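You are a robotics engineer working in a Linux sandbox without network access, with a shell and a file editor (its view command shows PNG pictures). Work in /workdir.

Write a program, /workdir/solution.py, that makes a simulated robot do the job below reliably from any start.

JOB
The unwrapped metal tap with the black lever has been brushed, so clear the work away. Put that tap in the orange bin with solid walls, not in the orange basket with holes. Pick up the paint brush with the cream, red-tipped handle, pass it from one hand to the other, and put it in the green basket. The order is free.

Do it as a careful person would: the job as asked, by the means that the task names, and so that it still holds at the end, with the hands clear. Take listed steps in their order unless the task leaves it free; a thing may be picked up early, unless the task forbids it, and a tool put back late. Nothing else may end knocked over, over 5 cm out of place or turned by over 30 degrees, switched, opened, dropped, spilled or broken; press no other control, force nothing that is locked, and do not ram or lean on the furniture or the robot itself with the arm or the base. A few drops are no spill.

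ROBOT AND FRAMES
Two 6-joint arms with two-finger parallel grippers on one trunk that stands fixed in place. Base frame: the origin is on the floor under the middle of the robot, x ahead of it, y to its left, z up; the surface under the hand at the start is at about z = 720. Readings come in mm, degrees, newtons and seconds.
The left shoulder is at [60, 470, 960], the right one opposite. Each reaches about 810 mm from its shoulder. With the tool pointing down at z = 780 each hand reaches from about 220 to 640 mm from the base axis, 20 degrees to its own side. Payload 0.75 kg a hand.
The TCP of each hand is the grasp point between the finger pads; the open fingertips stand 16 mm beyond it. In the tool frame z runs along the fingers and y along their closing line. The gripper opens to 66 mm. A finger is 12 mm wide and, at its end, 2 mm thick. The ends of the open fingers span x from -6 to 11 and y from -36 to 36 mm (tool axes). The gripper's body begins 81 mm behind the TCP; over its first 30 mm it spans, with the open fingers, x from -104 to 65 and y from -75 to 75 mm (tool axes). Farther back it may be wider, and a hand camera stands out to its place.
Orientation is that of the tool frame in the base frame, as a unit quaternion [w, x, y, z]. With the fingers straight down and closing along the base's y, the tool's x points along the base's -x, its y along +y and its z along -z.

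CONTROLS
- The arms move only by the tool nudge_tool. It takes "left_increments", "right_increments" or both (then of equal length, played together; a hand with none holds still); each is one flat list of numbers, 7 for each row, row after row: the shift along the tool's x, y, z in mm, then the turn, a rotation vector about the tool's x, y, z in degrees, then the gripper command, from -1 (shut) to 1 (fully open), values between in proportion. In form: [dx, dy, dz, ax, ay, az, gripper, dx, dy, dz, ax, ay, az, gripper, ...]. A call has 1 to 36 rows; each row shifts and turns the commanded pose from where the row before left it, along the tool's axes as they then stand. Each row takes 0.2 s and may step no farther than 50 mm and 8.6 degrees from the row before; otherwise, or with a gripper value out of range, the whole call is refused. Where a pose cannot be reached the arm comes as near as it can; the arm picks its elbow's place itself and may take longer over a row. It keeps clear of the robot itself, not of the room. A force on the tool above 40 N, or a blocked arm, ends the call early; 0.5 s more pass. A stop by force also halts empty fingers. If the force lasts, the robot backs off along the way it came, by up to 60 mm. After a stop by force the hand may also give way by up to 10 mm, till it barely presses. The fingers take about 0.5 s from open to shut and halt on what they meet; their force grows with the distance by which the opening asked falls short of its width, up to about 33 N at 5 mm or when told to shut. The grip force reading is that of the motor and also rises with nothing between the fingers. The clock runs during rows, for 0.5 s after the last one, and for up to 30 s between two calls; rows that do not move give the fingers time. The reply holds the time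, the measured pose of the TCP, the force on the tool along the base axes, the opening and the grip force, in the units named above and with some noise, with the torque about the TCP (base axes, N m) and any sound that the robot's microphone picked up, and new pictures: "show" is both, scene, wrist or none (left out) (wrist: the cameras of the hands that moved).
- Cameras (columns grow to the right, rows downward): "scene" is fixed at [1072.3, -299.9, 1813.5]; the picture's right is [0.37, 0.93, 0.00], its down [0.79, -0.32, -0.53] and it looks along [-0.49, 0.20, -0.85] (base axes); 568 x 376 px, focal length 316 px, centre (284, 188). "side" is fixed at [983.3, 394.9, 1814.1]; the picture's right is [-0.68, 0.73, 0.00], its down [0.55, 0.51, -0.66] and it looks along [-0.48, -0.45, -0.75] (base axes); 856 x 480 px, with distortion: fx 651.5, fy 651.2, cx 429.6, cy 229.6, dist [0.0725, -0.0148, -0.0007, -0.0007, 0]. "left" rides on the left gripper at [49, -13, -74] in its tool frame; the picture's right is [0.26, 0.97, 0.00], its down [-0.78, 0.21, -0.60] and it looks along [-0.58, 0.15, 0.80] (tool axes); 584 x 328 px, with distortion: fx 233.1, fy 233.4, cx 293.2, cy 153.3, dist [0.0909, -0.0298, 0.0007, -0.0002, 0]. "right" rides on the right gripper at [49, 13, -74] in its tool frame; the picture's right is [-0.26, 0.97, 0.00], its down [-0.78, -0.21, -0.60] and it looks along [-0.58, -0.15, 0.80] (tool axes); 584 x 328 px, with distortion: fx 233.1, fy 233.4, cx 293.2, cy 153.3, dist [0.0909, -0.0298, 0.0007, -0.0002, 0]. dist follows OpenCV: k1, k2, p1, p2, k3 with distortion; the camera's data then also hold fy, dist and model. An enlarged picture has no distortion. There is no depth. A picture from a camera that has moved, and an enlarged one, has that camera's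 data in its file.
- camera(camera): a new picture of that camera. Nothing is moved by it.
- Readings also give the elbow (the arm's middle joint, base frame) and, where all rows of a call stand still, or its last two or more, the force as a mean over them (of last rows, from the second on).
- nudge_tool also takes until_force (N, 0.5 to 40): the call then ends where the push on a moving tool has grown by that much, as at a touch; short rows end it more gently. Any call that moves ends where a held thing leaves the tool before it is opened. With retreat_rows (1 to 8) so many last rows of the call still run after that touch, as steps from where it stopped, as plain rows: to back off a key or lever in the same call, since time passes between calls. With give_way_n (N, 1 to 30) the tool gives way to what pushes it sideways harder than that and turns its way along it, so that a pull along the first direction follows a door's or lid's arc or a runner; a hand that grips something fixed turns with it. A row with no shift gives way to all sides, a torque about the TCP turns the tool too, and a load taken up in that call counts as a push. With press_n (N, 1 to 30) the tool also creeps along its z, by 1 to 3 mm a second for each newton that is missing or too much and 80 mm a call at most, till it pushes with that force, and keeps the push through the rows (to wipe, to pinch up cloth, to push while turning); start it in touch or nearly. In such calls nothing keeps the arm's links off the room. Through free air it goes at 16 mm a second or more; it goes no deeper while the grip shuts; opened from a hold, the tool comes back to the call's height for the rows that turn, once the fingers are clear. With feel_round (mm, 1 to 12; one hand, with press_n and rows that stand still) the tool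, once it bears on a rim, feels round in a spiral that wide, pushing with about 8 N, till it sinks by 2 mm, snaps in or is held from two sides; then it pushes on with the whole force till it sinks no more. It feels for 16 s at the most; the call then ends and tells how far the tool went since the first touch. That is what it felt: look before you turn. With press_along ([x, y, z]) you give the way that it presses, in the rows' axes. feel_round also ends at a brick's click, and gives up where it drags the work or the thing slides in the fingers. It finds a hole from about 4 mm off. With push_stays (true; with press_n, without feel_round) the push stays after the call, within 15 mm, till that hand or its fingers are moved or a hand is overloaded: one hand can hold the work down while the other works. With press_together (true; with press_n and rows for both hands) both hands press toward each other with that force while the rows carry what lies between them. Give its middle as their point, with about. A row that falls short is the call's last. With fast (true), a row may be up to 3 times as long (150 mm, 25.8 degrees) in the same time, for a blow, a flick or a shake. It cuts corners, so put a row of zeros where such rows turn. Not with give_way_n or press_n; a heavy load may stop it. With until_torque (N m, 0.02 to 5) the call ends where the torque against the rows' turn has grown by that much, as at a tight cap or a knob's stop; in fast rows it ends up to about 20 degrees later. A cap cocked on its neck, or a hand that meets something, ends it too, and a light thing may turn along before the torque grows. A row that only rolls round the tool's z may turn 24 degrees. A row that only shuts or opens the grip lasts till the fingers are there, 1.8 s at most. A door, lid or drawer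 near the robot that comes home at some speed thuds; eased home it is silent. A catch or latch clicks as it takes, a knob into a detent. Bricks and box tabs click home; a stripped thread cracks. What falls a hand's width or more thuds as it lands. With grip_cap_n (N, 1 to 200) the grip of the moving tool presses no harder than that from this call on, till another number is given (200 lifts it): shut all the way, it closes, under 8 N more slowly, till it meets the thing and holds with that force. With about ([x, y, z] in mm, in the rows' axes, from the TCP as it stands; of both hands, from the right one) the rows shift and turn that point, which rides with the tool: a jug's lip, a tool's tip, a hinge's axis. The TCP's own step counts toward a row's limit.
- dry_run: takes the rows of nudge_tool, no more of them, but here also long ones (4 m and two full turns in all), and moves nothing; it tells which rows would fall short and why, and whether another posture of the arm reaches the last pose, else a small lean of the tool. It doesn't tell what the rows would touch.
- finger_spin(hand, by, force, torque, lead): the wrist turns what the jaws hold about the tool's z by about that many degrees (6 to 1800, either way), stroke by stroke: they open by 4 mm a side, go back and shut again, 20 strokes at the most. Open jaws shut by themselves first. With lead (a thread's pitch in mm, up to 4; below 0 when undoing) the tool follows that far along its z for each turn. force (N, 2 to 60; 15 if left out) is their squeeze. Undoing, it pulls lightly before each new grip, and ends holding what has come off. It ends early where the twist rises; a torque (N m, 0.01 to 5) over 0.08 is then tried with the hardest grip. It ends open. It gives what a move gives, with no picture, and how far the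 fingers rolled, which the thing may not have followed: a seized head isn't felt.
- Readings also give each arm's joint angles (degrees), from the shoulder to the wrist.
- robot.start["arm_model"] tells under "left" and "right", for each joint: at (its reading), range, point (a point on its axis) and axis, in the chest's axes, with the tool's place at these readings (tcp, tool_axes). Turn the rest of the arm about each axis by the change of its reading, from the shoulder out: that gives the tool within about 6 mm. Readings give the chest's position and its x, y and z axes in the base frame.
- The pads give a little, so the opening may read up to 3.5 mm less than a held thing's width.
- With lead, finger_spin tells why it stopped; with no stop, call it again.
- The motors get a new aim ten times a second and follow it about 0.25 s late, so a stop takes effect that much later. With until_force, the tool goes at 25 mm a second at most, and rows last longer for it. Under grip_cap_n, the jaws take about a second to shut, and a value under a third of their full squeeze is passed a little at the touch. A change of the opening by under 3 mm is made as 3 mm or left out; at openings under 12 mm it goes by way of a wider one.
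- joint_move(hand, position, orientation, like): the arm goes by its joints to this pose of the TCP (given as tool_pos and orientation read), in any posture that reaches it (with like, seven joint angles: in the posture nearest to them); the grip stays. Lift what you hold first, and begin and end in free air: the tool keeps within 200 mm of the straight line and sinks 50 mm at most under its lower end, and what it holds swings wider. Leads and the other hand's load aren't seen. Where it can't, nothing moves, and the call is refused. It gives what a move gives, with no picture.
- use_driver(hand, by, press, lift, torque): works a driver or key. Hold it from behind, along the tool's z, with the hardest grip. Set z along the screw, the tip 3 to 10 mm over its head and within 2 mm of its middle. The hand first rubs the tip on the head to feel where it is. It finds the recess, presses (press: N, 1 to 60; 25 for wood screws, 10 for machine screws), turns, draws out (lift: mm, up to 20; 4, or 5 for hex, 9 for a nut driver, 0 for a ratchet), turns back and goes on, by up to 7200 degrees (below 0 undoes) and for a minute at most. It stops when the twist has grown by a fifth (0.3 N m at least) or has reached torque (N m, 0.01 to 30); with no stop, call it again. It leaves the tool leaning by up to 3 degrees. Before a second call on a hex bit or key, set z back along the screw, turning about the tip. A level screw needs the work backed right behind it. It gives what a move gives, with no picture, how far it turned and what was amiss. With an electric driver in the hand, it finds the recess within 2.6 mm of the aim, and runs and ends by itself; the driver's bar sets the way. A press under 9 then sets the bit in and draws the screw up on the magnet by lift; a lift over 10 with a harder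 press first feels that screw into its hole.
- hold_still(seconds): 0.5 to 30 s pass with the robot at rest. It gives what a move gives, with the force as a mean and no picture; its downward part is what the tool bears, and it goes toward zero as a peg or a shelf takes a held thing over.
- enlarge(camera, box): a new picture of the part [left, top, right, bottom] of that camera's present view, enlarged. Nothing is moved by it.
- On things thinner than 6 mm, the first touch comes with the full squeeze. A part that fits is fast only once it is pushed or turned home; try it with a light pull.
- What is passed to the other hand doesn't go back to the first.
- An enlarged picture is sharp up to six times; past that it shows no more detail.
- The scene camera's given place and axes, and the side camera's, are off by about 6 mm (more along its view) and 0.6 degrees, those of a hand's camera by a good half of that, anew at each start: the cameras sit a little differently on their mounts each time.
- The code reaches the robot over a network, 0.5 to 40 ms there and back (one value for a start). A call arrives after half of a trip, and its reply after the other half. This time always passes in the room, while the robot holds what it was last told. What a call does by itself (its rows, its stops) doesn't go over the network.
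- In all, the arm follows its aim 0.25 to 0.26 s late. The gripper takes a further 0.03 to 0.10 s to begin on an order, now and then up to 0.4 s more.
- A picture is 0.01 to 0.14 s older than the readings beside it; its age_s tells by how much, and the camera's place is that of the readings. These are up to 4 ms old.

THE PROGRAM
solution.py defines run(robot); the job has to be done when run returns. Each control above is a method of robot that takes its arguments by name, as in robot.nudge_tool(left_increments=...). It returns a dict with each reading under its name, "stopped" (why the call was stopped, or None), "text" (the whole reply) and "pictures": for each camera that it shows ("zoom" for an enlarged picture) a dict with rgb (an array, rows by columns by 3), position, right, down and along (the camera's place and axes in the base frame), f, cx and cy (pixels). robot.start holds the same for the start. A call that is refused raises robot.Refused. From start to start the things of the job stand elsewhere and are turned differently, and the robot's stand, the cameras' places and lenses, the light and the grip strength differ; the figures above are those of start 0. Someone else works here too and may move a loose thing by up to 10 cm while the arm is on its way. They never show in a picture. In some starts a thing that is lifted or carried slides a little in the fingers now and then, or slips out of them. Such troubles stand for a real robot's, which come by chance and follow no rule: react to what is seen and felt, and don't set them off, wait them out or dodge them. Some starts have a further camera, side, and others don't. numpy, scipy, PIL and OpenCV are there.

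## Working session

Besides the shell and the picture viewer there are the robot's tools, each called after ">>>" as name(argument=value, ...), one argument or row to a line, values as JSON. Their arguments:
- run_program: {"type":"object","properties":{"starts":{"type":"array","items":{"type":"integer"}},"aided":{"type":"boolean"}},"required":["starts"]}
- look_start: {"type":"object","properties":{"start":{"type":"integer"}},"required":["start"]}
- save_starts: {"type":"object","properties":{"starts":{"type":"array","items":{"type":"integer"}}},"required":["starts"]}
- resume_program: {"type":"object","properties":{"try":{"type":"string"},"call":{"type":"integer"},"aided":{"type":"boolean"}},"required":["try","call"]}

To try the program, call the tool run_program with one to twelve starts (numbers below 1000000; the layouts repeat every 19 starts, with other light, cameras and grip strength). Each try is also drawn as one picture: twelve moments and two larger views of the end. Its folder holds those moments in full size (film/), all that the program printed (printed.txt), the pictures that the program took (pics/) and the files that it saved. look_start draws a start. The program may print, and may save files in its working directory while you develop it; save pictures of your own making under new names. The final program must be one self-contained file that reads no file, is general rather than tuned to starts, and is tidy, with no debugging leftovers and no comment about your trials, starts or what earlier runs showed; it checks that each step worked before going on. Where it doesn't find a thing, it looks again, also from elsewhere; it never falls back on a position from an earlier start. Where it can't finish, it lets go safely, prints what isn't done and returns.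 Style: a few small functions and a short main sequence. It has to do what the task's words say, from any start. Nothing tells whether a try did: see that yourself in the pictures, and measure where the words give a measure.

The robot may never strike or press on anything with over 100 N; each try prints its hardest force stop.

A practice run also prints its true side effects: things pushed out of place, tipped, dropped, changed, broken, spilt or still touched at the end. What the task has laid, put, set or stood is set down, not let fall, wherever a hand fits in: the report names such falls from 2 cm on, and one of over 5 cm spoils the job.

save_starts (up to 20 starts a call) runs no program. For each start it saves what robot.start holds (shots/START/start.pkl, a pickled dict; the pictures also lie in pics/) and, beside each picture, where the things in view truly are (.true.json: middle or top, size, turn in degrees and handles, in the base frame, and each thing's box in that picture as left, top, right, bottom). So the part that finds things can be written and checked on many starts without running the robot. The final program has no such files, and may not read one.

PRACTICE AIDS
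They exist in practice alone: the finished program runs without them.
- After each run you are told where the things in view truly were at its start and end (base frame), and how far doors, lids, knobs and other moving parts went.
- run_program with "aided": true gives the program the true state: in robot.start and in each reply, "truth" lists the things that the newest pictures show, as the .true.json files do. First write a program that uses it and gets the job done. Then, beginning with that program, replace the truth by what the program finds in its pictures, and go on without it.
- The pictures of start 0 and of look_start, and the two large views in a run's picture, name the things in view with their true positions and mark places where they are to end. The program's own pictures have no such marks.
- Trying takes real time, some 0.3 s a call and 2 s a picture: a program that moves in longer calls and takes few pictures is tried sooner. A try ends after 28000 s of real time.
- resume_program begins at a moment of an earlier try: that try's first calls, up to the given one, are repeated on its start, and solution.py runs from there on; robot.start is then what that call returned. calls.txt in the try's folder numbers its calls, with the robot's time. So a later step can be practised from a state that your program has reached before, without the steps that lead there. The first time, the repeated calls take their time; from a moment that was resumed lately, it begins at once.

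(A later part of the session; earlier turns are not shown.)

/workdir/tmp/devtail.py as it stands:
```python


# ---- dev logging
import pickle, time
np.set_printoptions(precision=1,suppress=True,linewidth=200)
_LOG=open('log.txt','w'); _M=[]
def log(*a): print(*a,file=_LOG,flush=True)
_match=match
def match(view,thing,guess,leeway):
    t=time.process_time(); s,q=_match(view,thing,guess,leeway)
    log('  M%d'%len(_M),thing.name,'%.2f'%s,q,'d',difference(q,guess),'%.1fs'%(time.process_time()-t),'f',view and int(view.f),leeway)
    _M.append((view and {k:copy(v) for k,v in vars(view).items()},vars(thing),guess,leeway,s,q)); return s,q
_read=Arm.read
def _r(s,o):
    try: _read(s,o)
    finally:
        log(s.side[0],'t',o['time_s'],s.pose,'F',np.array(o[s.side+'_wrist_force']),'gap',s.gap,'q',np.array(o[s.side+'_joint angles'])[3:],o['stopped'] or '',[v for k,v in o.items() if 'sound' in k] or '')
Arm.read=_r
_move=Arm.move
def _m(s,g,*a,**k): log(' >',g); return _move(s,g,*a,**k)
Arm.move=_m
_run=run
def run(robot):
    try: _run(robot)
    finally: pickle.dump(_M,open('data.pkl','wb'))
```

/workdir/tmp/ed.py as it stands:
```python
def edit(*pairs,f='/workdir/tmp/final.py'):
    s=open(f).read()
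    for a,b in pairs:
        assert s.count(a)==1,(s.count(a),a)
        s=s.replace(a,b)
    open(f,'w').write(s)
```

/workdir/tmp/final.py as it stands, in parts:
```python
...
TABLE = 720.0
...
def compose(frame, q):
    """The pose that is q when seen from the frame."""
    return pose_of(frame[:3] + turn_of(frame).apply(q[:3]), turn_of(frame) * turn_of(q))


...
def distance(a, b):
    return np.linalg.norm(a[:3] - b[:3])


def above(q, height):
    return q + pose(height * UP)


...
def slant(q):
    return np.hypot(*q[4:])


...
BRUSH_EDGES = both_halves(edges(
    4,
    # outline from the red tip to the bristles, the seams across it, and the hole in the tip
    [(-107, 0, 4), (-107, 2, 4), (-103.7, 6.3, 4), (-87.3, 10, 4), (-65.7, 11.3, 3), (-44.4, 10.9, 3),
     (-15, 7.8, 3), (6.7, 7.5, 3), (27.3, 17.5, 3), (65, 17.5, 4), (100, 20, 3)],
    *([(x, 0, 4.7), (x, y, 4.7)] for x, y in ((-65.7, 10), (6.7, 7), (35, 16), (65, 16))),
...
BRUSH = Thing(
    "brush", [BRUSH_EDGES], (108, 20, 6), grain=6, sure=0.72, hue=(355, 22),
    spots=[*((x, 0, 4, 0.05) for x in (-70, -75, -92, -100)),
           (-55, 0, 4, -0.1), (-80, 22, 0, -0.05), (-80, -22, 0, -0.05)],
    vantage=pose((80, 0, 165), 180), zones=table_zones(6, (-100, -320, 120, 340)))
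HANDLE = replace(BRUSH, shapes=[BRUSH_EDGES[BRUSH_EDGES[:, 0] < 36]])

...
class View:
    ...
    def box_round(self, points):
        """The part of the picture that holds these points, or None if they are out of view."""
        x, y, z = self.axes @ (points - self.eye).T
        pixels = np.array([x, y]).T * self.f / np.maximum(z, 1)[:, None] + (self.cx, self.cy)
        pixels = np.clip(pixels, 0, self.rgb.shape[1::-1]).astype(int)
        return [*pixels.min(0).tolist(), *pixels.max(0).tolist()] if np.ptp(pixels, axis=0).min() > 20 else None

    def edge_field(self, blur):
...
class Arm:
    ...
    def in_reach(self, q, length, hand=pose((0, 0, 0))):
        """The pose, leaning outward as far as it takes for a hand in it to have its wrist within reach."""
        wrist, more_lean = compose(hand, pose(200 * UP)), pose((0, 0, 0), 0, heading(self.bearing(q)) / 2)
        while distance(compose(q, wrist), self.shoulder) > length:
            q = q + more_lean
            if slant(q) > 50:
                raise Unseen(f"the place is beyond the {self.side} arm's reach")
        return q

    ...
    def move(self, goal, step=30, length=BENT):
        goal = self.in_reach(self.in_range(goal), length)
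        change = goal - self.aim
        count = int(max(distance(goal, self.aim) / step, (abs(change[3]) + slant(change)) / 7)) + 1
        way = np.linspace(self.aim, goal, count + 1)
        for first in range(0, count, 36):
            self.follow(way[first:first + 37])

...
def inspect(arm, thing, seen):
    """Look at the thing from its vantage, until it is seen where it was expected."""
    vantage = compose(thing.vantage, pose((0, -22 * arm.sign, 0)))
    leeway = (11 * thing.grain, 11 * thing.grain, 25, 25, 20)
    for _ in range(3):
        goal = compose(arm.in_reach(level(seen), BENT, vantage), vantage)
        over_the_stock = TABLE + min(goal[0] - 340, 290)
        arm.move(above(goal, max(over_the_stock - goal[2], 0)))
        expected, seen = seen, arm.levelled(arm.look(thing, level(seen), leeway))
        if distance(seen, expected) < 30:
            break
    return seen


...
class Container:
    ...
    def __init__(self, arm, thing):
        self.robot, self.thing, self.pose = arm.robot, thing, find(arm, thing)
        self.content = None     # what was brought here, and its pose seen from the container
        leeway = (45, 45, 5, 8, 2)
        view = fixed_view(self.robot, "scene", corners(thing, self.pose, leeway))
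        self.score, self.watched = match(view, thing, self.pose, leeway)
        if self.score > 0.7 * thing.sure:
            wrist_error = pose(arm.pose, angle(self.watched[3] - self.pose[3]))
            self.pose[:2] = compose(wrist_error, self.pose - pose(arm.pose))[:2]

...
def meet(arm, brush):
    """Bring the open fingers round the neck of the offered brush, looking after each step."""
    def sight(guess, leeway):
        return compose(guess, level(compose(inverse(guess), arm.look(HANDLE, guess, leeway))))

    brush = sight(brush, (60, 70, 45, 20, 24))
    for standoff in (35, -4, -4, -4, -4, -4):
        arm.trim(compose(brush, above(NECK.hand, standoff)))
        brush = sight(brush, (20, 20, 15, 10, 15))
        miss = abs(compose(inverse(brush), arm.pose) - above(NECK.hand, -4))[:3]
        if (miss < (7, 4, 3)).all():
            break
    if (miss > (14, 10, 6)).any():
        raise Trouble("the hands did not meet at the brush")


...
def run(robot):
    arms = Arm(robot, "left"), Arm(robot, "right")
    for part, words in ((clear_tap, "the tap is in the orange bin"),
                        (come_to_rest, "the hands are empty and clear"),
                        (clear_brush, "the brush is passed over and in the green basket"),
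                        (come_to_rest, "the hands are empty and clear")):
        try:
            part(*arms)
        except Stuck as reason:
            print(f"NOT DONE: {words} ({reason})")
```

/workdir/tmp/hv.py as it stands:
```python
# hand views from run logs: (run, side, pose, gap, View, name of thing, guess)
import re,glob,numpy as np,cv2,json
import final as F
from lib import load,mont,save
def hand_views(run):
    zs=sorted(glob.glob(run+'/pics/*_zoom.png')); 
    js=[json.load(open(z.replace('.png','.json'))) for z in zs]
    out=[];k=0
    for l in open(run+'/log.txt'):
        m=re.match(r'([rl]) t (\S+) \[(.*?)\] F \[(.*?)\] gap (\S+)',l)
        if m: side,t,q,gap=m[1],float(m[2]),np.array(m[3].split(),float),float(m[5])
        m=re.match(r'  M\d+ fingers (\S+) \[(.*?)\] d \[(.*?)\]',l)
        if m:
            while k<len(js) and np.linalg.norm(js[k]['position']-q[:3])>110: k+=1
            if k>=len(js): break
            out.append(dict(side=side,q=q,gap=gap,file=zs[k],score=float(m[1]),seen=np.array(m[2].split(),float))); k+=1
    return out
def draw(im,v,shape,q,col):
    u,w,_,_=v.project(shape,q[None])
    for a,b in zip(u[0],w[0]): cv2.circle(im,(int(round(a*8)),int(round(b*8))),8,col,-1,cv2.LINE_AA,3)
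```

View /workdir/runs/012_start76/film.png

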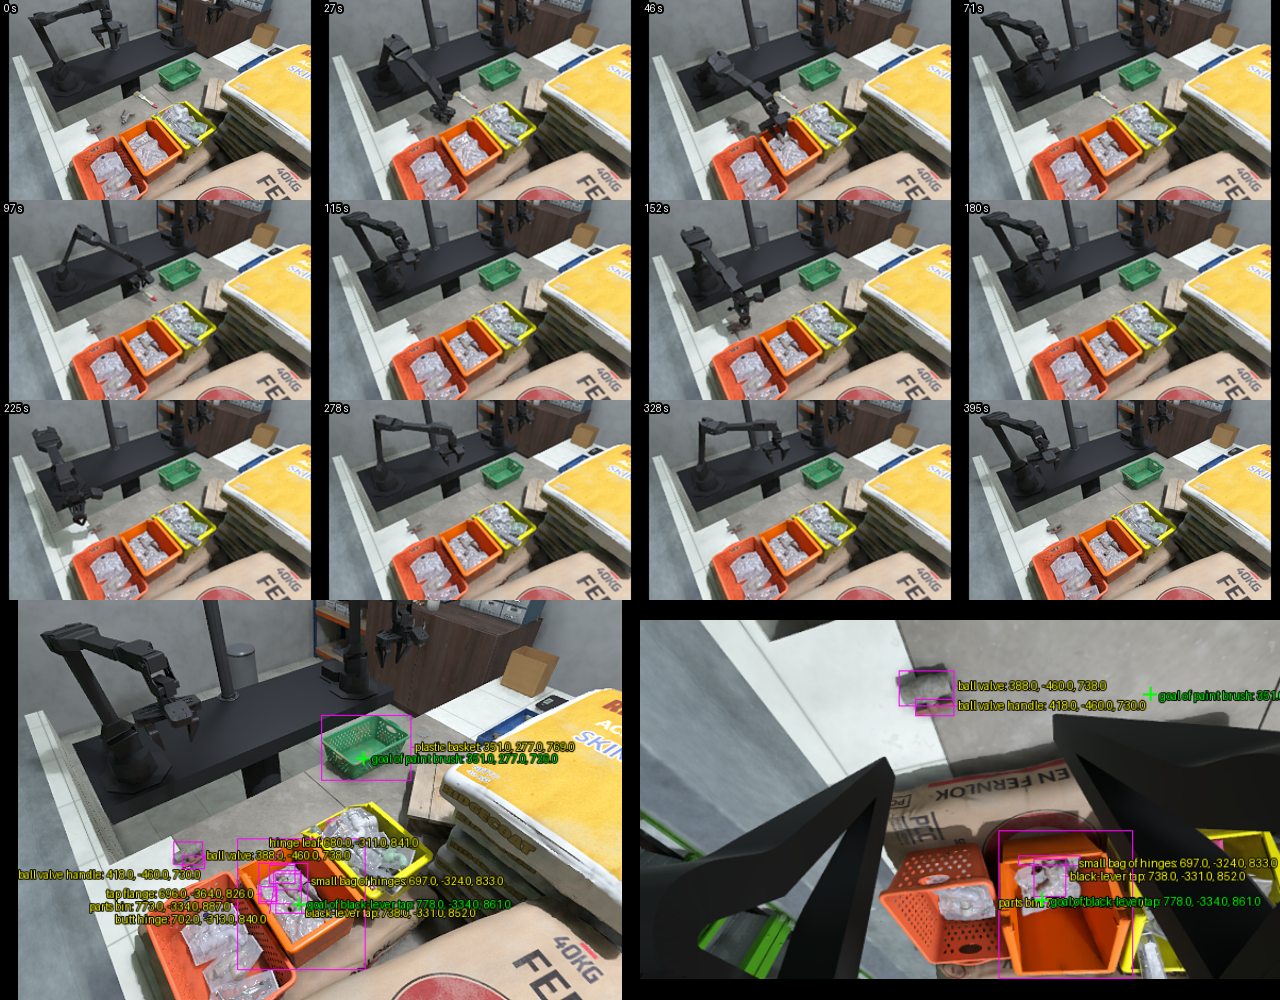

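```bash
cd /workdir/runs; sed -n '210,420p' 012_start76/log.txt | grep -E "^ >|M[0-9]+ brush 0\.[7-9]|M[0-9]+ brush 1" | cut -c1-110 | head -70; echo; for d in 010_* 011_* 012_*; do echo -n "$d: "; grep -E "^  M[0-9]+ brush" $d/log.txt | grep -v "(155, 125\|(170, 125" | head -16 | awk '{printf "%s ", $3}'; echo; done
```

```text
 > [ 459.7   49.6 1000.   -65.4   22.6   24. ]
 > [ 345. -100. 1040.    0.    0.    0.]
  M39 brush 0.72 [ 202.1  -95.8 -286.8  112.2  -28.3    6.6] d [  84.1 -101.7  -31.   112.   -28.8    6.1] 2.1
 > [ 513.9 -131.   913.2  -68.1    7.     3.9]
 > [ 513.9 -131.  1000.   -68.1    7.     3.9]
 > [ 345. -100. 1040.    0.    0.    0.]
  M41 brush 0.70 [ 168.3  -72.7 -246.3  118.   -27.6   10.8] d [ 51.5 -78.3  10.7 117.7 -28.1  10.1] 1.9s f 24
 > [ 475.5 -109.1  954.7  -62.5    6.3    4.1]
 > [ 475.5 -109.1 1000.   -62.5    6.3    4.1]
 > [ 519.9 -510.4  942.1   77.6    0.     0. ]
 > [ 519.9 -510.4 1000.    77.6    0.     0. ]
 > [ 345. -320. 1040.    0.    0.    0.]
  M47 brush 0.70 [ 164.3  -11.8 -245.7  121.9  -28.1   15.9] d [ 45.5 -15.2  15.3 122.2 -28.7  15.4] 1.8s f 24
 > [ 482.  -255.3  956.   -58.     0.     0. ]
 > [ 482.  -255.3 1000.   -58.     0.     0. ]
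 > [ 345. -320. 1040.    0.    0.    0.]
  M50 brush 0.79 [373.6 272.3 732.2 -76.4  28.8  -8. ] d [-86.4 152.3 -43.8 -76.4  28.8  -8. ] 1.4s f 806 (170
 > [342.9 122.9 836.4 103.6  11.7  27.6]
 > [ 342.9  122.9 1000.   103.6   11.7   27.6]
  M55 brush 0.89 [335.3 432.1 807.7 -15.1   3.  -28.5] d [-124.7   92.1   31.7  -15.1    3.   -28.5] 0.9s f 91
  M56 brush 0.91 [286.9 481.2 768.2 -16.9   3.3 -28.5] d [-173.1  141.2   -7.8  -16.9    3.3  -28.5] 0.9s f 91
 > [ 290. -100.  990.    0.    0.    0.]
 > [ 533.4 -117.5  913.4  -82.7   12.1    7.1]
 > [ 533.4 -117.5 1000.   -82.7   12.9    7.7]
 > [ 290. -100.  990.    0.    0.    0.]
 > [ 290. -320.  990.    0.    0.    0.]
 > [ 547.3 -262.4  927.3  -77.2    0.     0. ]
 > [ 547.3 -262.4 1000.   -77.2    0.     0. ]
 > [ 290. -320.  990.    0.    0.    0.]
 > [290. 120. 990.   0.   0.   0.]
 > [478.8  19.2 921.3 -69.6  22.4  21.4]
 > [ 478.8   19.2 1000.   -69.6   22.4   21.4]
 > [442.7  66.1 879.5 -62.7  21.5  24.4]
 > [ 442.7   66.1 1000.   -62.7   21.5   24.4]
 > [ 345. -100. 1040.    0.    0.    0.]
 > [ 490.6 -125.7  934.2  -61.     4.7    2.8]
 > [ 490.6 -125.7 1000.   -61.     4.7    2.8]
 > [ 345. -100. 1040.    0.    0.    0.]
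 > [ 540.4 -155.8  931.5  -88.6   10.7    5.4]
 > [ 540.4 -155.8 1000.   -88.6   10.7    5.4]
 > [ 546.8 -357.3  954.1  -74.1    0.     0. ]
 > [ 546.8 -357.3 1000.   -74.1    0.     0. ]
 > [ 345. -320. 1040.    0.    0.    0.]
  M86 brush 0.70 [ 150.6  -13.6 -230.9  118.1  -27.4   13.9] d [ 33.  -15.5  32.7 118.  -27.7  13.8] 2.3s f 24
 > [ 475.1 -254.5  973.5  -62.     0.     0. ]
 > [ 475.1 -254.5 1000.   -62.     0.     0. ]
 > [ 345. -320. 1040.    0.    0.    0.]
  M88 brush 0.70 [ 156.8  -12.9 -234.   120.1  -28.2   14.3] d [ 37.6 -14.3  25.9 120.2 -28.7  14.2] 1.9s f 24
 > [407.3  86.4 883.2 124.5  14.2  28.1]
 > [ 407.3   86.4 1000.   124.5   14.2   28.1]
  M93 brush 0.91 [285.7 482.6 767.  -16.9   3.3 -28.6] d [-174.3  142.6   -9.   -16.9    3.3  -28.6] 1.1s f 91
  M94 brush 0.91 [285.6 482.7 766.9 -16.8   3.3 -28.6] d [-174.4  142.7   -9.1  -16.8    3.3  -28.6] 1.2s f 91

010_start62: 1.37 1.41 1.39 1.24 1.46 1.42 1.21 1.32 1.36 1.36 1.44 1.42 1.33 
010_start63: 1.27 1.41 1.34 1.34 1.08 1.27 1.39 1.37 1.29 1.26 
010_start65: 1.29 1.39 1.29 1.26 1.37 1.21 1.27 1.27 1.37 1.25 
010_start67: 1.27 1.35 1.33 1.35 1.32 1.31 1.20 1.25 1.30 1.31 
011_start68: 1.25 1.36 1.37 1.35 1.27 1.37 1.41 1.47 1.31 
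011_start69: 1.32 1.32 1.42 1.30 1.27 1.37 1.38 1.35 1.34 1.34 
011_start70: 1.28 1.30 1.26 1.23 0.97 1.18 1.19 1.14 1.23 1.25 
011_start71: 1.31 1.30 1.33 1.26 1.30 1.31 1.36 1.31 1.36 
011_start72: 1.36 1.35 1.34 1.29 1.35 1.43 1.42 1.44 1.37 
011_start73: 1.43 1.45 1.35 1.37 1.25 1.32 1.26 1.37 1.30 
011_start74: 0.98 1.31 1.30 1.28 1.28 1.27 1.28 1.28 1.31 1.36 
011_start75: 1.20 1.27 1.24 1.29 1.21 1.35 1.29 1.33 1.28 
012_start76: 1.28 1.22 1.23 0.48 0.43 0.51 0.42 0.34 0.44 0.47 0.47 0.51 0.56 0.43 0.48 0.40 
012_start77: 1.26 1.29 1.24 1.24 1.46 1.34 1.32 1.48 1.33 
012_start78: 1.24 1.23 1.20 1.29 1.41 1.55 1.42 1.30 1.14 1.19 1.54 1.35 
012_start79: 1.41 1.49 1.34 1.43 1.57 1.40 0.77 0.64 
012_start80: 1.17 1.20 1.26 1.25 1.18 1.38 1.28 1.29 1.25 1.34 
012_start81: 1.43 1.41 1.45 1.28 1.42 1.41 1.31 1.28 1.33 1.32 1.32 1.32 1.32 1.33 1.31 
012_start82: 1.37 1.42 1.39 1.35 1.39 1.38 1.19 1.42 1.31 1.32 1.32 1.36 
012_start83: 1.33 1.34 1.33 1.34 1.41 1.40 1.40 1.33 1.27 
```

```bash
cd /workdir/runs; grep -E "^  M[0-9]+ brush|^ >" 011_start74/log.txt | grep -A8 -m1 "brush" | cut -c1-190; cat ../tmp/dv.py; echo; for d in 010_* 011_* 012_*; do echo "$d: "; grep -E "\((55, 55|66, 66|110, 110, 25|132, 132)" $d/log.txt | sed -E 's/.*M[0-9]+ ([a-z ]+) ([0-9.]+) \[.*\] d \[(.*)\].*/\1 \2 \3/' | awk '{n=NF; d=sqrt($(n-5)^2+$(n-4)^2); if (d>22) print "    ", $0, d}' | head -4; done
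```

```text
  M130 brush 0.43 [ 272.8 -204.9  726.8  179.8    1.9    6.1] d [-132.2 -104.9    0.8  179.8    1.9    6.1] 1.7s f 1255 (155, 125, 15, 180, 8)
  M131 brush 0.46 [ 555.4 -433.3  723.1   83.5   -5.5   -2. ] d [ 150.4 -113.3   -2.9   83.5   -5.5   -2. ] 1.4s f 1426 (155, 125, 15, 180, 8)
  M132 brush 0.59 [490.6 104.2 727.8   3.5   0.1   8.7] d [ 85.6 -15.8   1.8   3.5   0.1   8.7] 1.3s f 1005 (155, 125, 15, 180, 8)
  M133 brush 0.52 [289.7 310.3 725.2 -92.2   0.9  -2.1] d [-115.3  -29.7   -0.8  -92.2    0.9   -2.1] 1.3s f 859 (155, 125, 15, 180, 8)
  M134 brush 0.53 [ 624.3 -118.1  763.7  -88.3   13.6   25.2] d [164.3 -18.1 -12.3 -88.3  13.6  25.2] 1.5s f 1103 (170, 125, 60, 180, 24)
  M135 brush 0.51 [ 557.3 -431.   750.7   89.9   -4.2   -8.4] d [  97.3 -111.   -25.3   89.9   -4.2   -8.4] 1.4s f 1289 (170, 125, 60, 180, 24)
  M136 brush 0.72 [649.8  66.7 766.3 155.2 -18.6  22.9] d [189.8 -53.3  -9.7 155.2 -18.6  22.9] 1.6s f 884 (170, 125, 60, 180, 24)
 > [507.6  48.5 887.6 -24.8  30.7  27.9]
  M137 brush 0.98 [ 142.5   33.7 -189.9 -169.3  -42.9  -41.7] d [ 58.8  39.3 -28.4  10.6 -27.3  -5.1] 0.6s f 327 (66, 66, 25, 25, 20)
from hv import *
import pickle
np.set_printoptions(precision=1,suppress=True,linewidth=200)
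def V(d):
    v=F.View.__new__(F.View); v.__dict__.update(d); return v
def data(run): return pickle.load(open(glob.glob('/workdir/runs/%s/data.pkl'%run)[0],'rb'))
def show(m,shape=None,q=None):
    v=V(m[0]); im=v.rgb.copy(); draw(im,v,m[1]['shapes'][0] if shape is None else shape,m[5] if q is None else q,(255,0,0) if 'bin' not in m[1]['name'] else (0,0,255))
    cv2.putText(im,'%.2f'%m[4],(5,20),0,.7,(255,255,0),2); return im

010_start62: 
     green basket 1.40 -32.7  -3.6  -9.7  -1.6  -3.8  -0.1 32.8976
010_start63: 
010_start65: 
010_start67: 
     tap 0.57 39.5  7.7  4.2 -2.9  2.9  2.7 40.2435
     green basket 1.26 -44.3   5.5   0.8  -2.5  -4.6   0.1 44.6401
     brush 1.27 -34.1 -37.3  -3.1  -1.4   0.7  -0.3 50.5381
011_start68: 
     orange bin 1.01 -18.3  22.    7.8   7.4 -13.6   0.6 28.6163
011_start69: 
     tap 0.29  24.1 -12.7 -14.1   0.3  -3.5   5.5 27.2415
     orange bin 0.96  3.3 28.4 -0.4  0.5 -1.5 -4.8 28.5911
     brush 1.32 -10.4 -20.3   2.8  -0.2   0.5   3.5 22.809
011_start70: 
     tap 0.29  33.5 -20.1  -5.2   1.9  -1.7  -1.6 39.0674
     orange bin 0.96 23.1 22.  -6.4 -0.4  2.9 -9.  31.9
     tap 0.40  -1.8 -33.8   7.9 -14.3  -0.6  14.1 33.8479
     green basket 1.13 -24.3 -19.5 -14.2   1.1   0.4  -0.6 31.1567
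011_start71: 
     orange bin 1.52  -7.2 -22.   10.7  -2.5   0.7  -1.3 23.1482
     tap 0.26  -5.  -32.8  20.7   7.   -4.6  16.8 33.1789
     orange bin 0.94 -24.6  22.5  13.3  -1.9   5.   -7.  33.3378
     tap 0.46  -7.6 -27.2   4.1 -17.8   1.3  22.3 28.2418
011_start72: 
     orange bin 1.53  -0.3 -27.6  -8.1  -4.7  -3.6   3.2 27.6016
     tap 0.26  -2.4  34.2   0.5 -10.5   8.8   9.3 34.2841
     orange bin 1.05 -11.   29.9  -5.2   8.1 -16.    4.9 31.8592
     tap 0.29 23.7 -0.1  7.1 -6.9 -3.  -4.9 23.7002
011_start73: 
     tap 0.28  34.6 -12.8 -13.7   1.2  -3.6  -0.4 36.8917
     orange bin 0.95  9.3 21.9 11.5 -0.3  1.7 -3.9 23.7929
     tap 0.35  28.6 -19.1   7.5   1.1   3.3  -7.3 34.3914
011_start74: 
     orange bin 1.54 -12.6 -25.9 -23.6  -4.4  -2.3   1.5 28.8023
     tap 0.29  -1.6 -23.1  15.1   9.5   3.3  18.6 23.1553
     orange bin 0.97 -24.1  28.3   5.5  -2.1   3.   -3.3 37.1712
     tap 0.28   3.7  60.5 -17.5  25.7   0.1  -2.7 60.613
011_start75: 
     orange bin 1.52  -2.1 -22.7   3.4  -4.5   0.7  -0.2 22.7969
     tap 0.25  -4.3 -27.   15.9   5.7  -2.6  21.2 27.3403
     tap 0.45  -6.5 -28.3  -6.7  -4.8  -1.   18.2 29.0369
012_start76: 
     brush 0.43  53.2 -15.   22.6  -8.9   8.2  -4.4 55.2742
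     brush 0.51  57.6   4.6  -2.5  -3.3 -18.4  23.  57.7834
     brush 0.42  25.9  -7.   23.1 -18.7 -14.3   0.5 26.8293
     brush 0.34  60.3 -18.9  27.3 -32.5 -13.4 -21.9 63.1926
012_start77: 
     green basket 1.21 -21.8 -15.4   1.3  -0.4   1.2  -2.4 26.6908
012_start78: 
     tap 0.25 -25.5  10.8  -6.3  11.9  10.7 -15.3 27.6928
     tap 0.36  -7.8 -54.8   5.1  28.8 -12.4   6.2 55.3523
     tap 0.22 -12.   55.2   6.   -1.3  -9.    3.5 56.4893
     tap 0.24 -55.7 -43.   20.5  24.9   3.7  17.9 70.3668
012_start79: 
     green basket 1.23  -7.5 -38.6  -7.   -3.4   2.9  -5.3 39.3219
     brush 0.77  19.4  22.4 -30.7   0.6   1.2 -25.  29.6331
     brush 0.64  51.4  -6.1 -48.9  11.    9.1 -25.3 51.7607
012_start80: 
     brush 1.17 18.2 14.6  6.   2.1  3.9  8.7 23.3324
012_start81: 
     green basket 1.24 -24.1   7.7 -17.8  -1.6  -3.3  -1.2 25.3002
     brush 1.33 16.7 18.9 -1.9 -3.4  0.1  1.6 25.221
     brush 1.32 15.7 18.  -3.3 -3.2  0.   1.4 23.8849
     brush 1.32 16.9 18.9 -2.2 -3.7  0.3  2.7 25.3539
012_start82: 
012_start83: 
     tap 0.27  19.1  42.6   9.4   9.5 -13.  -23.6 46.6859
     tap 0.26 60.5 -1.4 11.4  9.1 -0.3 -4.  60.5162
     tap 0.26  27.  -50.7  -1.6   3.1 -22.4   9.8 57.4412
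     tap 0.20  8.  41.1 -5.4 18.6 -2.   2.8 41.8714
```

```bash
cd /workdir/tmp; cat > e20.py <<'EOF'
from ed import edit
edit(
('(108, 20, 6), grain=6, sure=0.72,','(108, 20, 6), grain=6, sure=1.0,'),
('HANDLE = replace(BRUSH, shapes=[BRUSH_EDGES[BRUSH_EDGES[:, 0] < 36]])','HANDLE = replace(BRUSH, shapes=[BRUSH_EDGES[BRUSH_EDGES[:, 0] < 36]], sure=0.72)'),
('''        return [*pixels.min(0).tolist(), *pixels.max(0).tolist()] if np.ptp(pixels, axis=0).min() > 20 else None
''','''        low, high = pixels.min(0), pixels.max(0)
        return [*low.tolist(), *high.tolist()] if min(high - low) > 20 else None
'''),
('''        while distance(compose(q, wrist), self.shoulder) > length:
            q = q + more_lean
            if slant(q) > 50:
''','''        most = max(50, slant(q) + 20)
        while distance(compose(q, wrist), self.shoulder) > length:
            q = q + more_lean
            if slant(q) > most:
'''),
('''        over_the_stock = TABLE + min(goal[0] - 340, 290)
        arm.move(above(goal, max(over_the_stock - goal[2], 0)))
''','''        over_basket_and_stock = TABLE + np.clip(goal[0] - 340, 145, 290)
        arm.move(above(goal, max(over_basket_and_stock - goal[2], 0)))
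'''),
('''        if self.score > 0.7 * thing.sure:
''','''        if self.score > 0.7 * thing.sure:
            # The wrist's reading is a few degrees off, which the scene camera's truer yaw shows up.
'''),
('''looking after each step."""
''','''looking after each step."""

'''),
('''    for part, words in ((clear_tap, "the tap is in the orange bin"),
                        (come_to_rest, "the hands are empty and clear"),
                        (clear_brush, "the brush is passed over and in the green basket"),
                        (come_to_rest, "the hands are empty and clear")):
''','''    for part, words in ((clear_tap, "putting the tap in the orange bin"),
                        (come_to_rest, "clearing the hands after the tap"),
                        (clear_brush, "passing the brush over and putting it in the green basket"),
                        (come_to_rest, "clearing the hands after the brush")):
'''),
)
EOF
python3 e20.py; cat final.py devtail.py > ../solution.py
```

```text
(no output)
```

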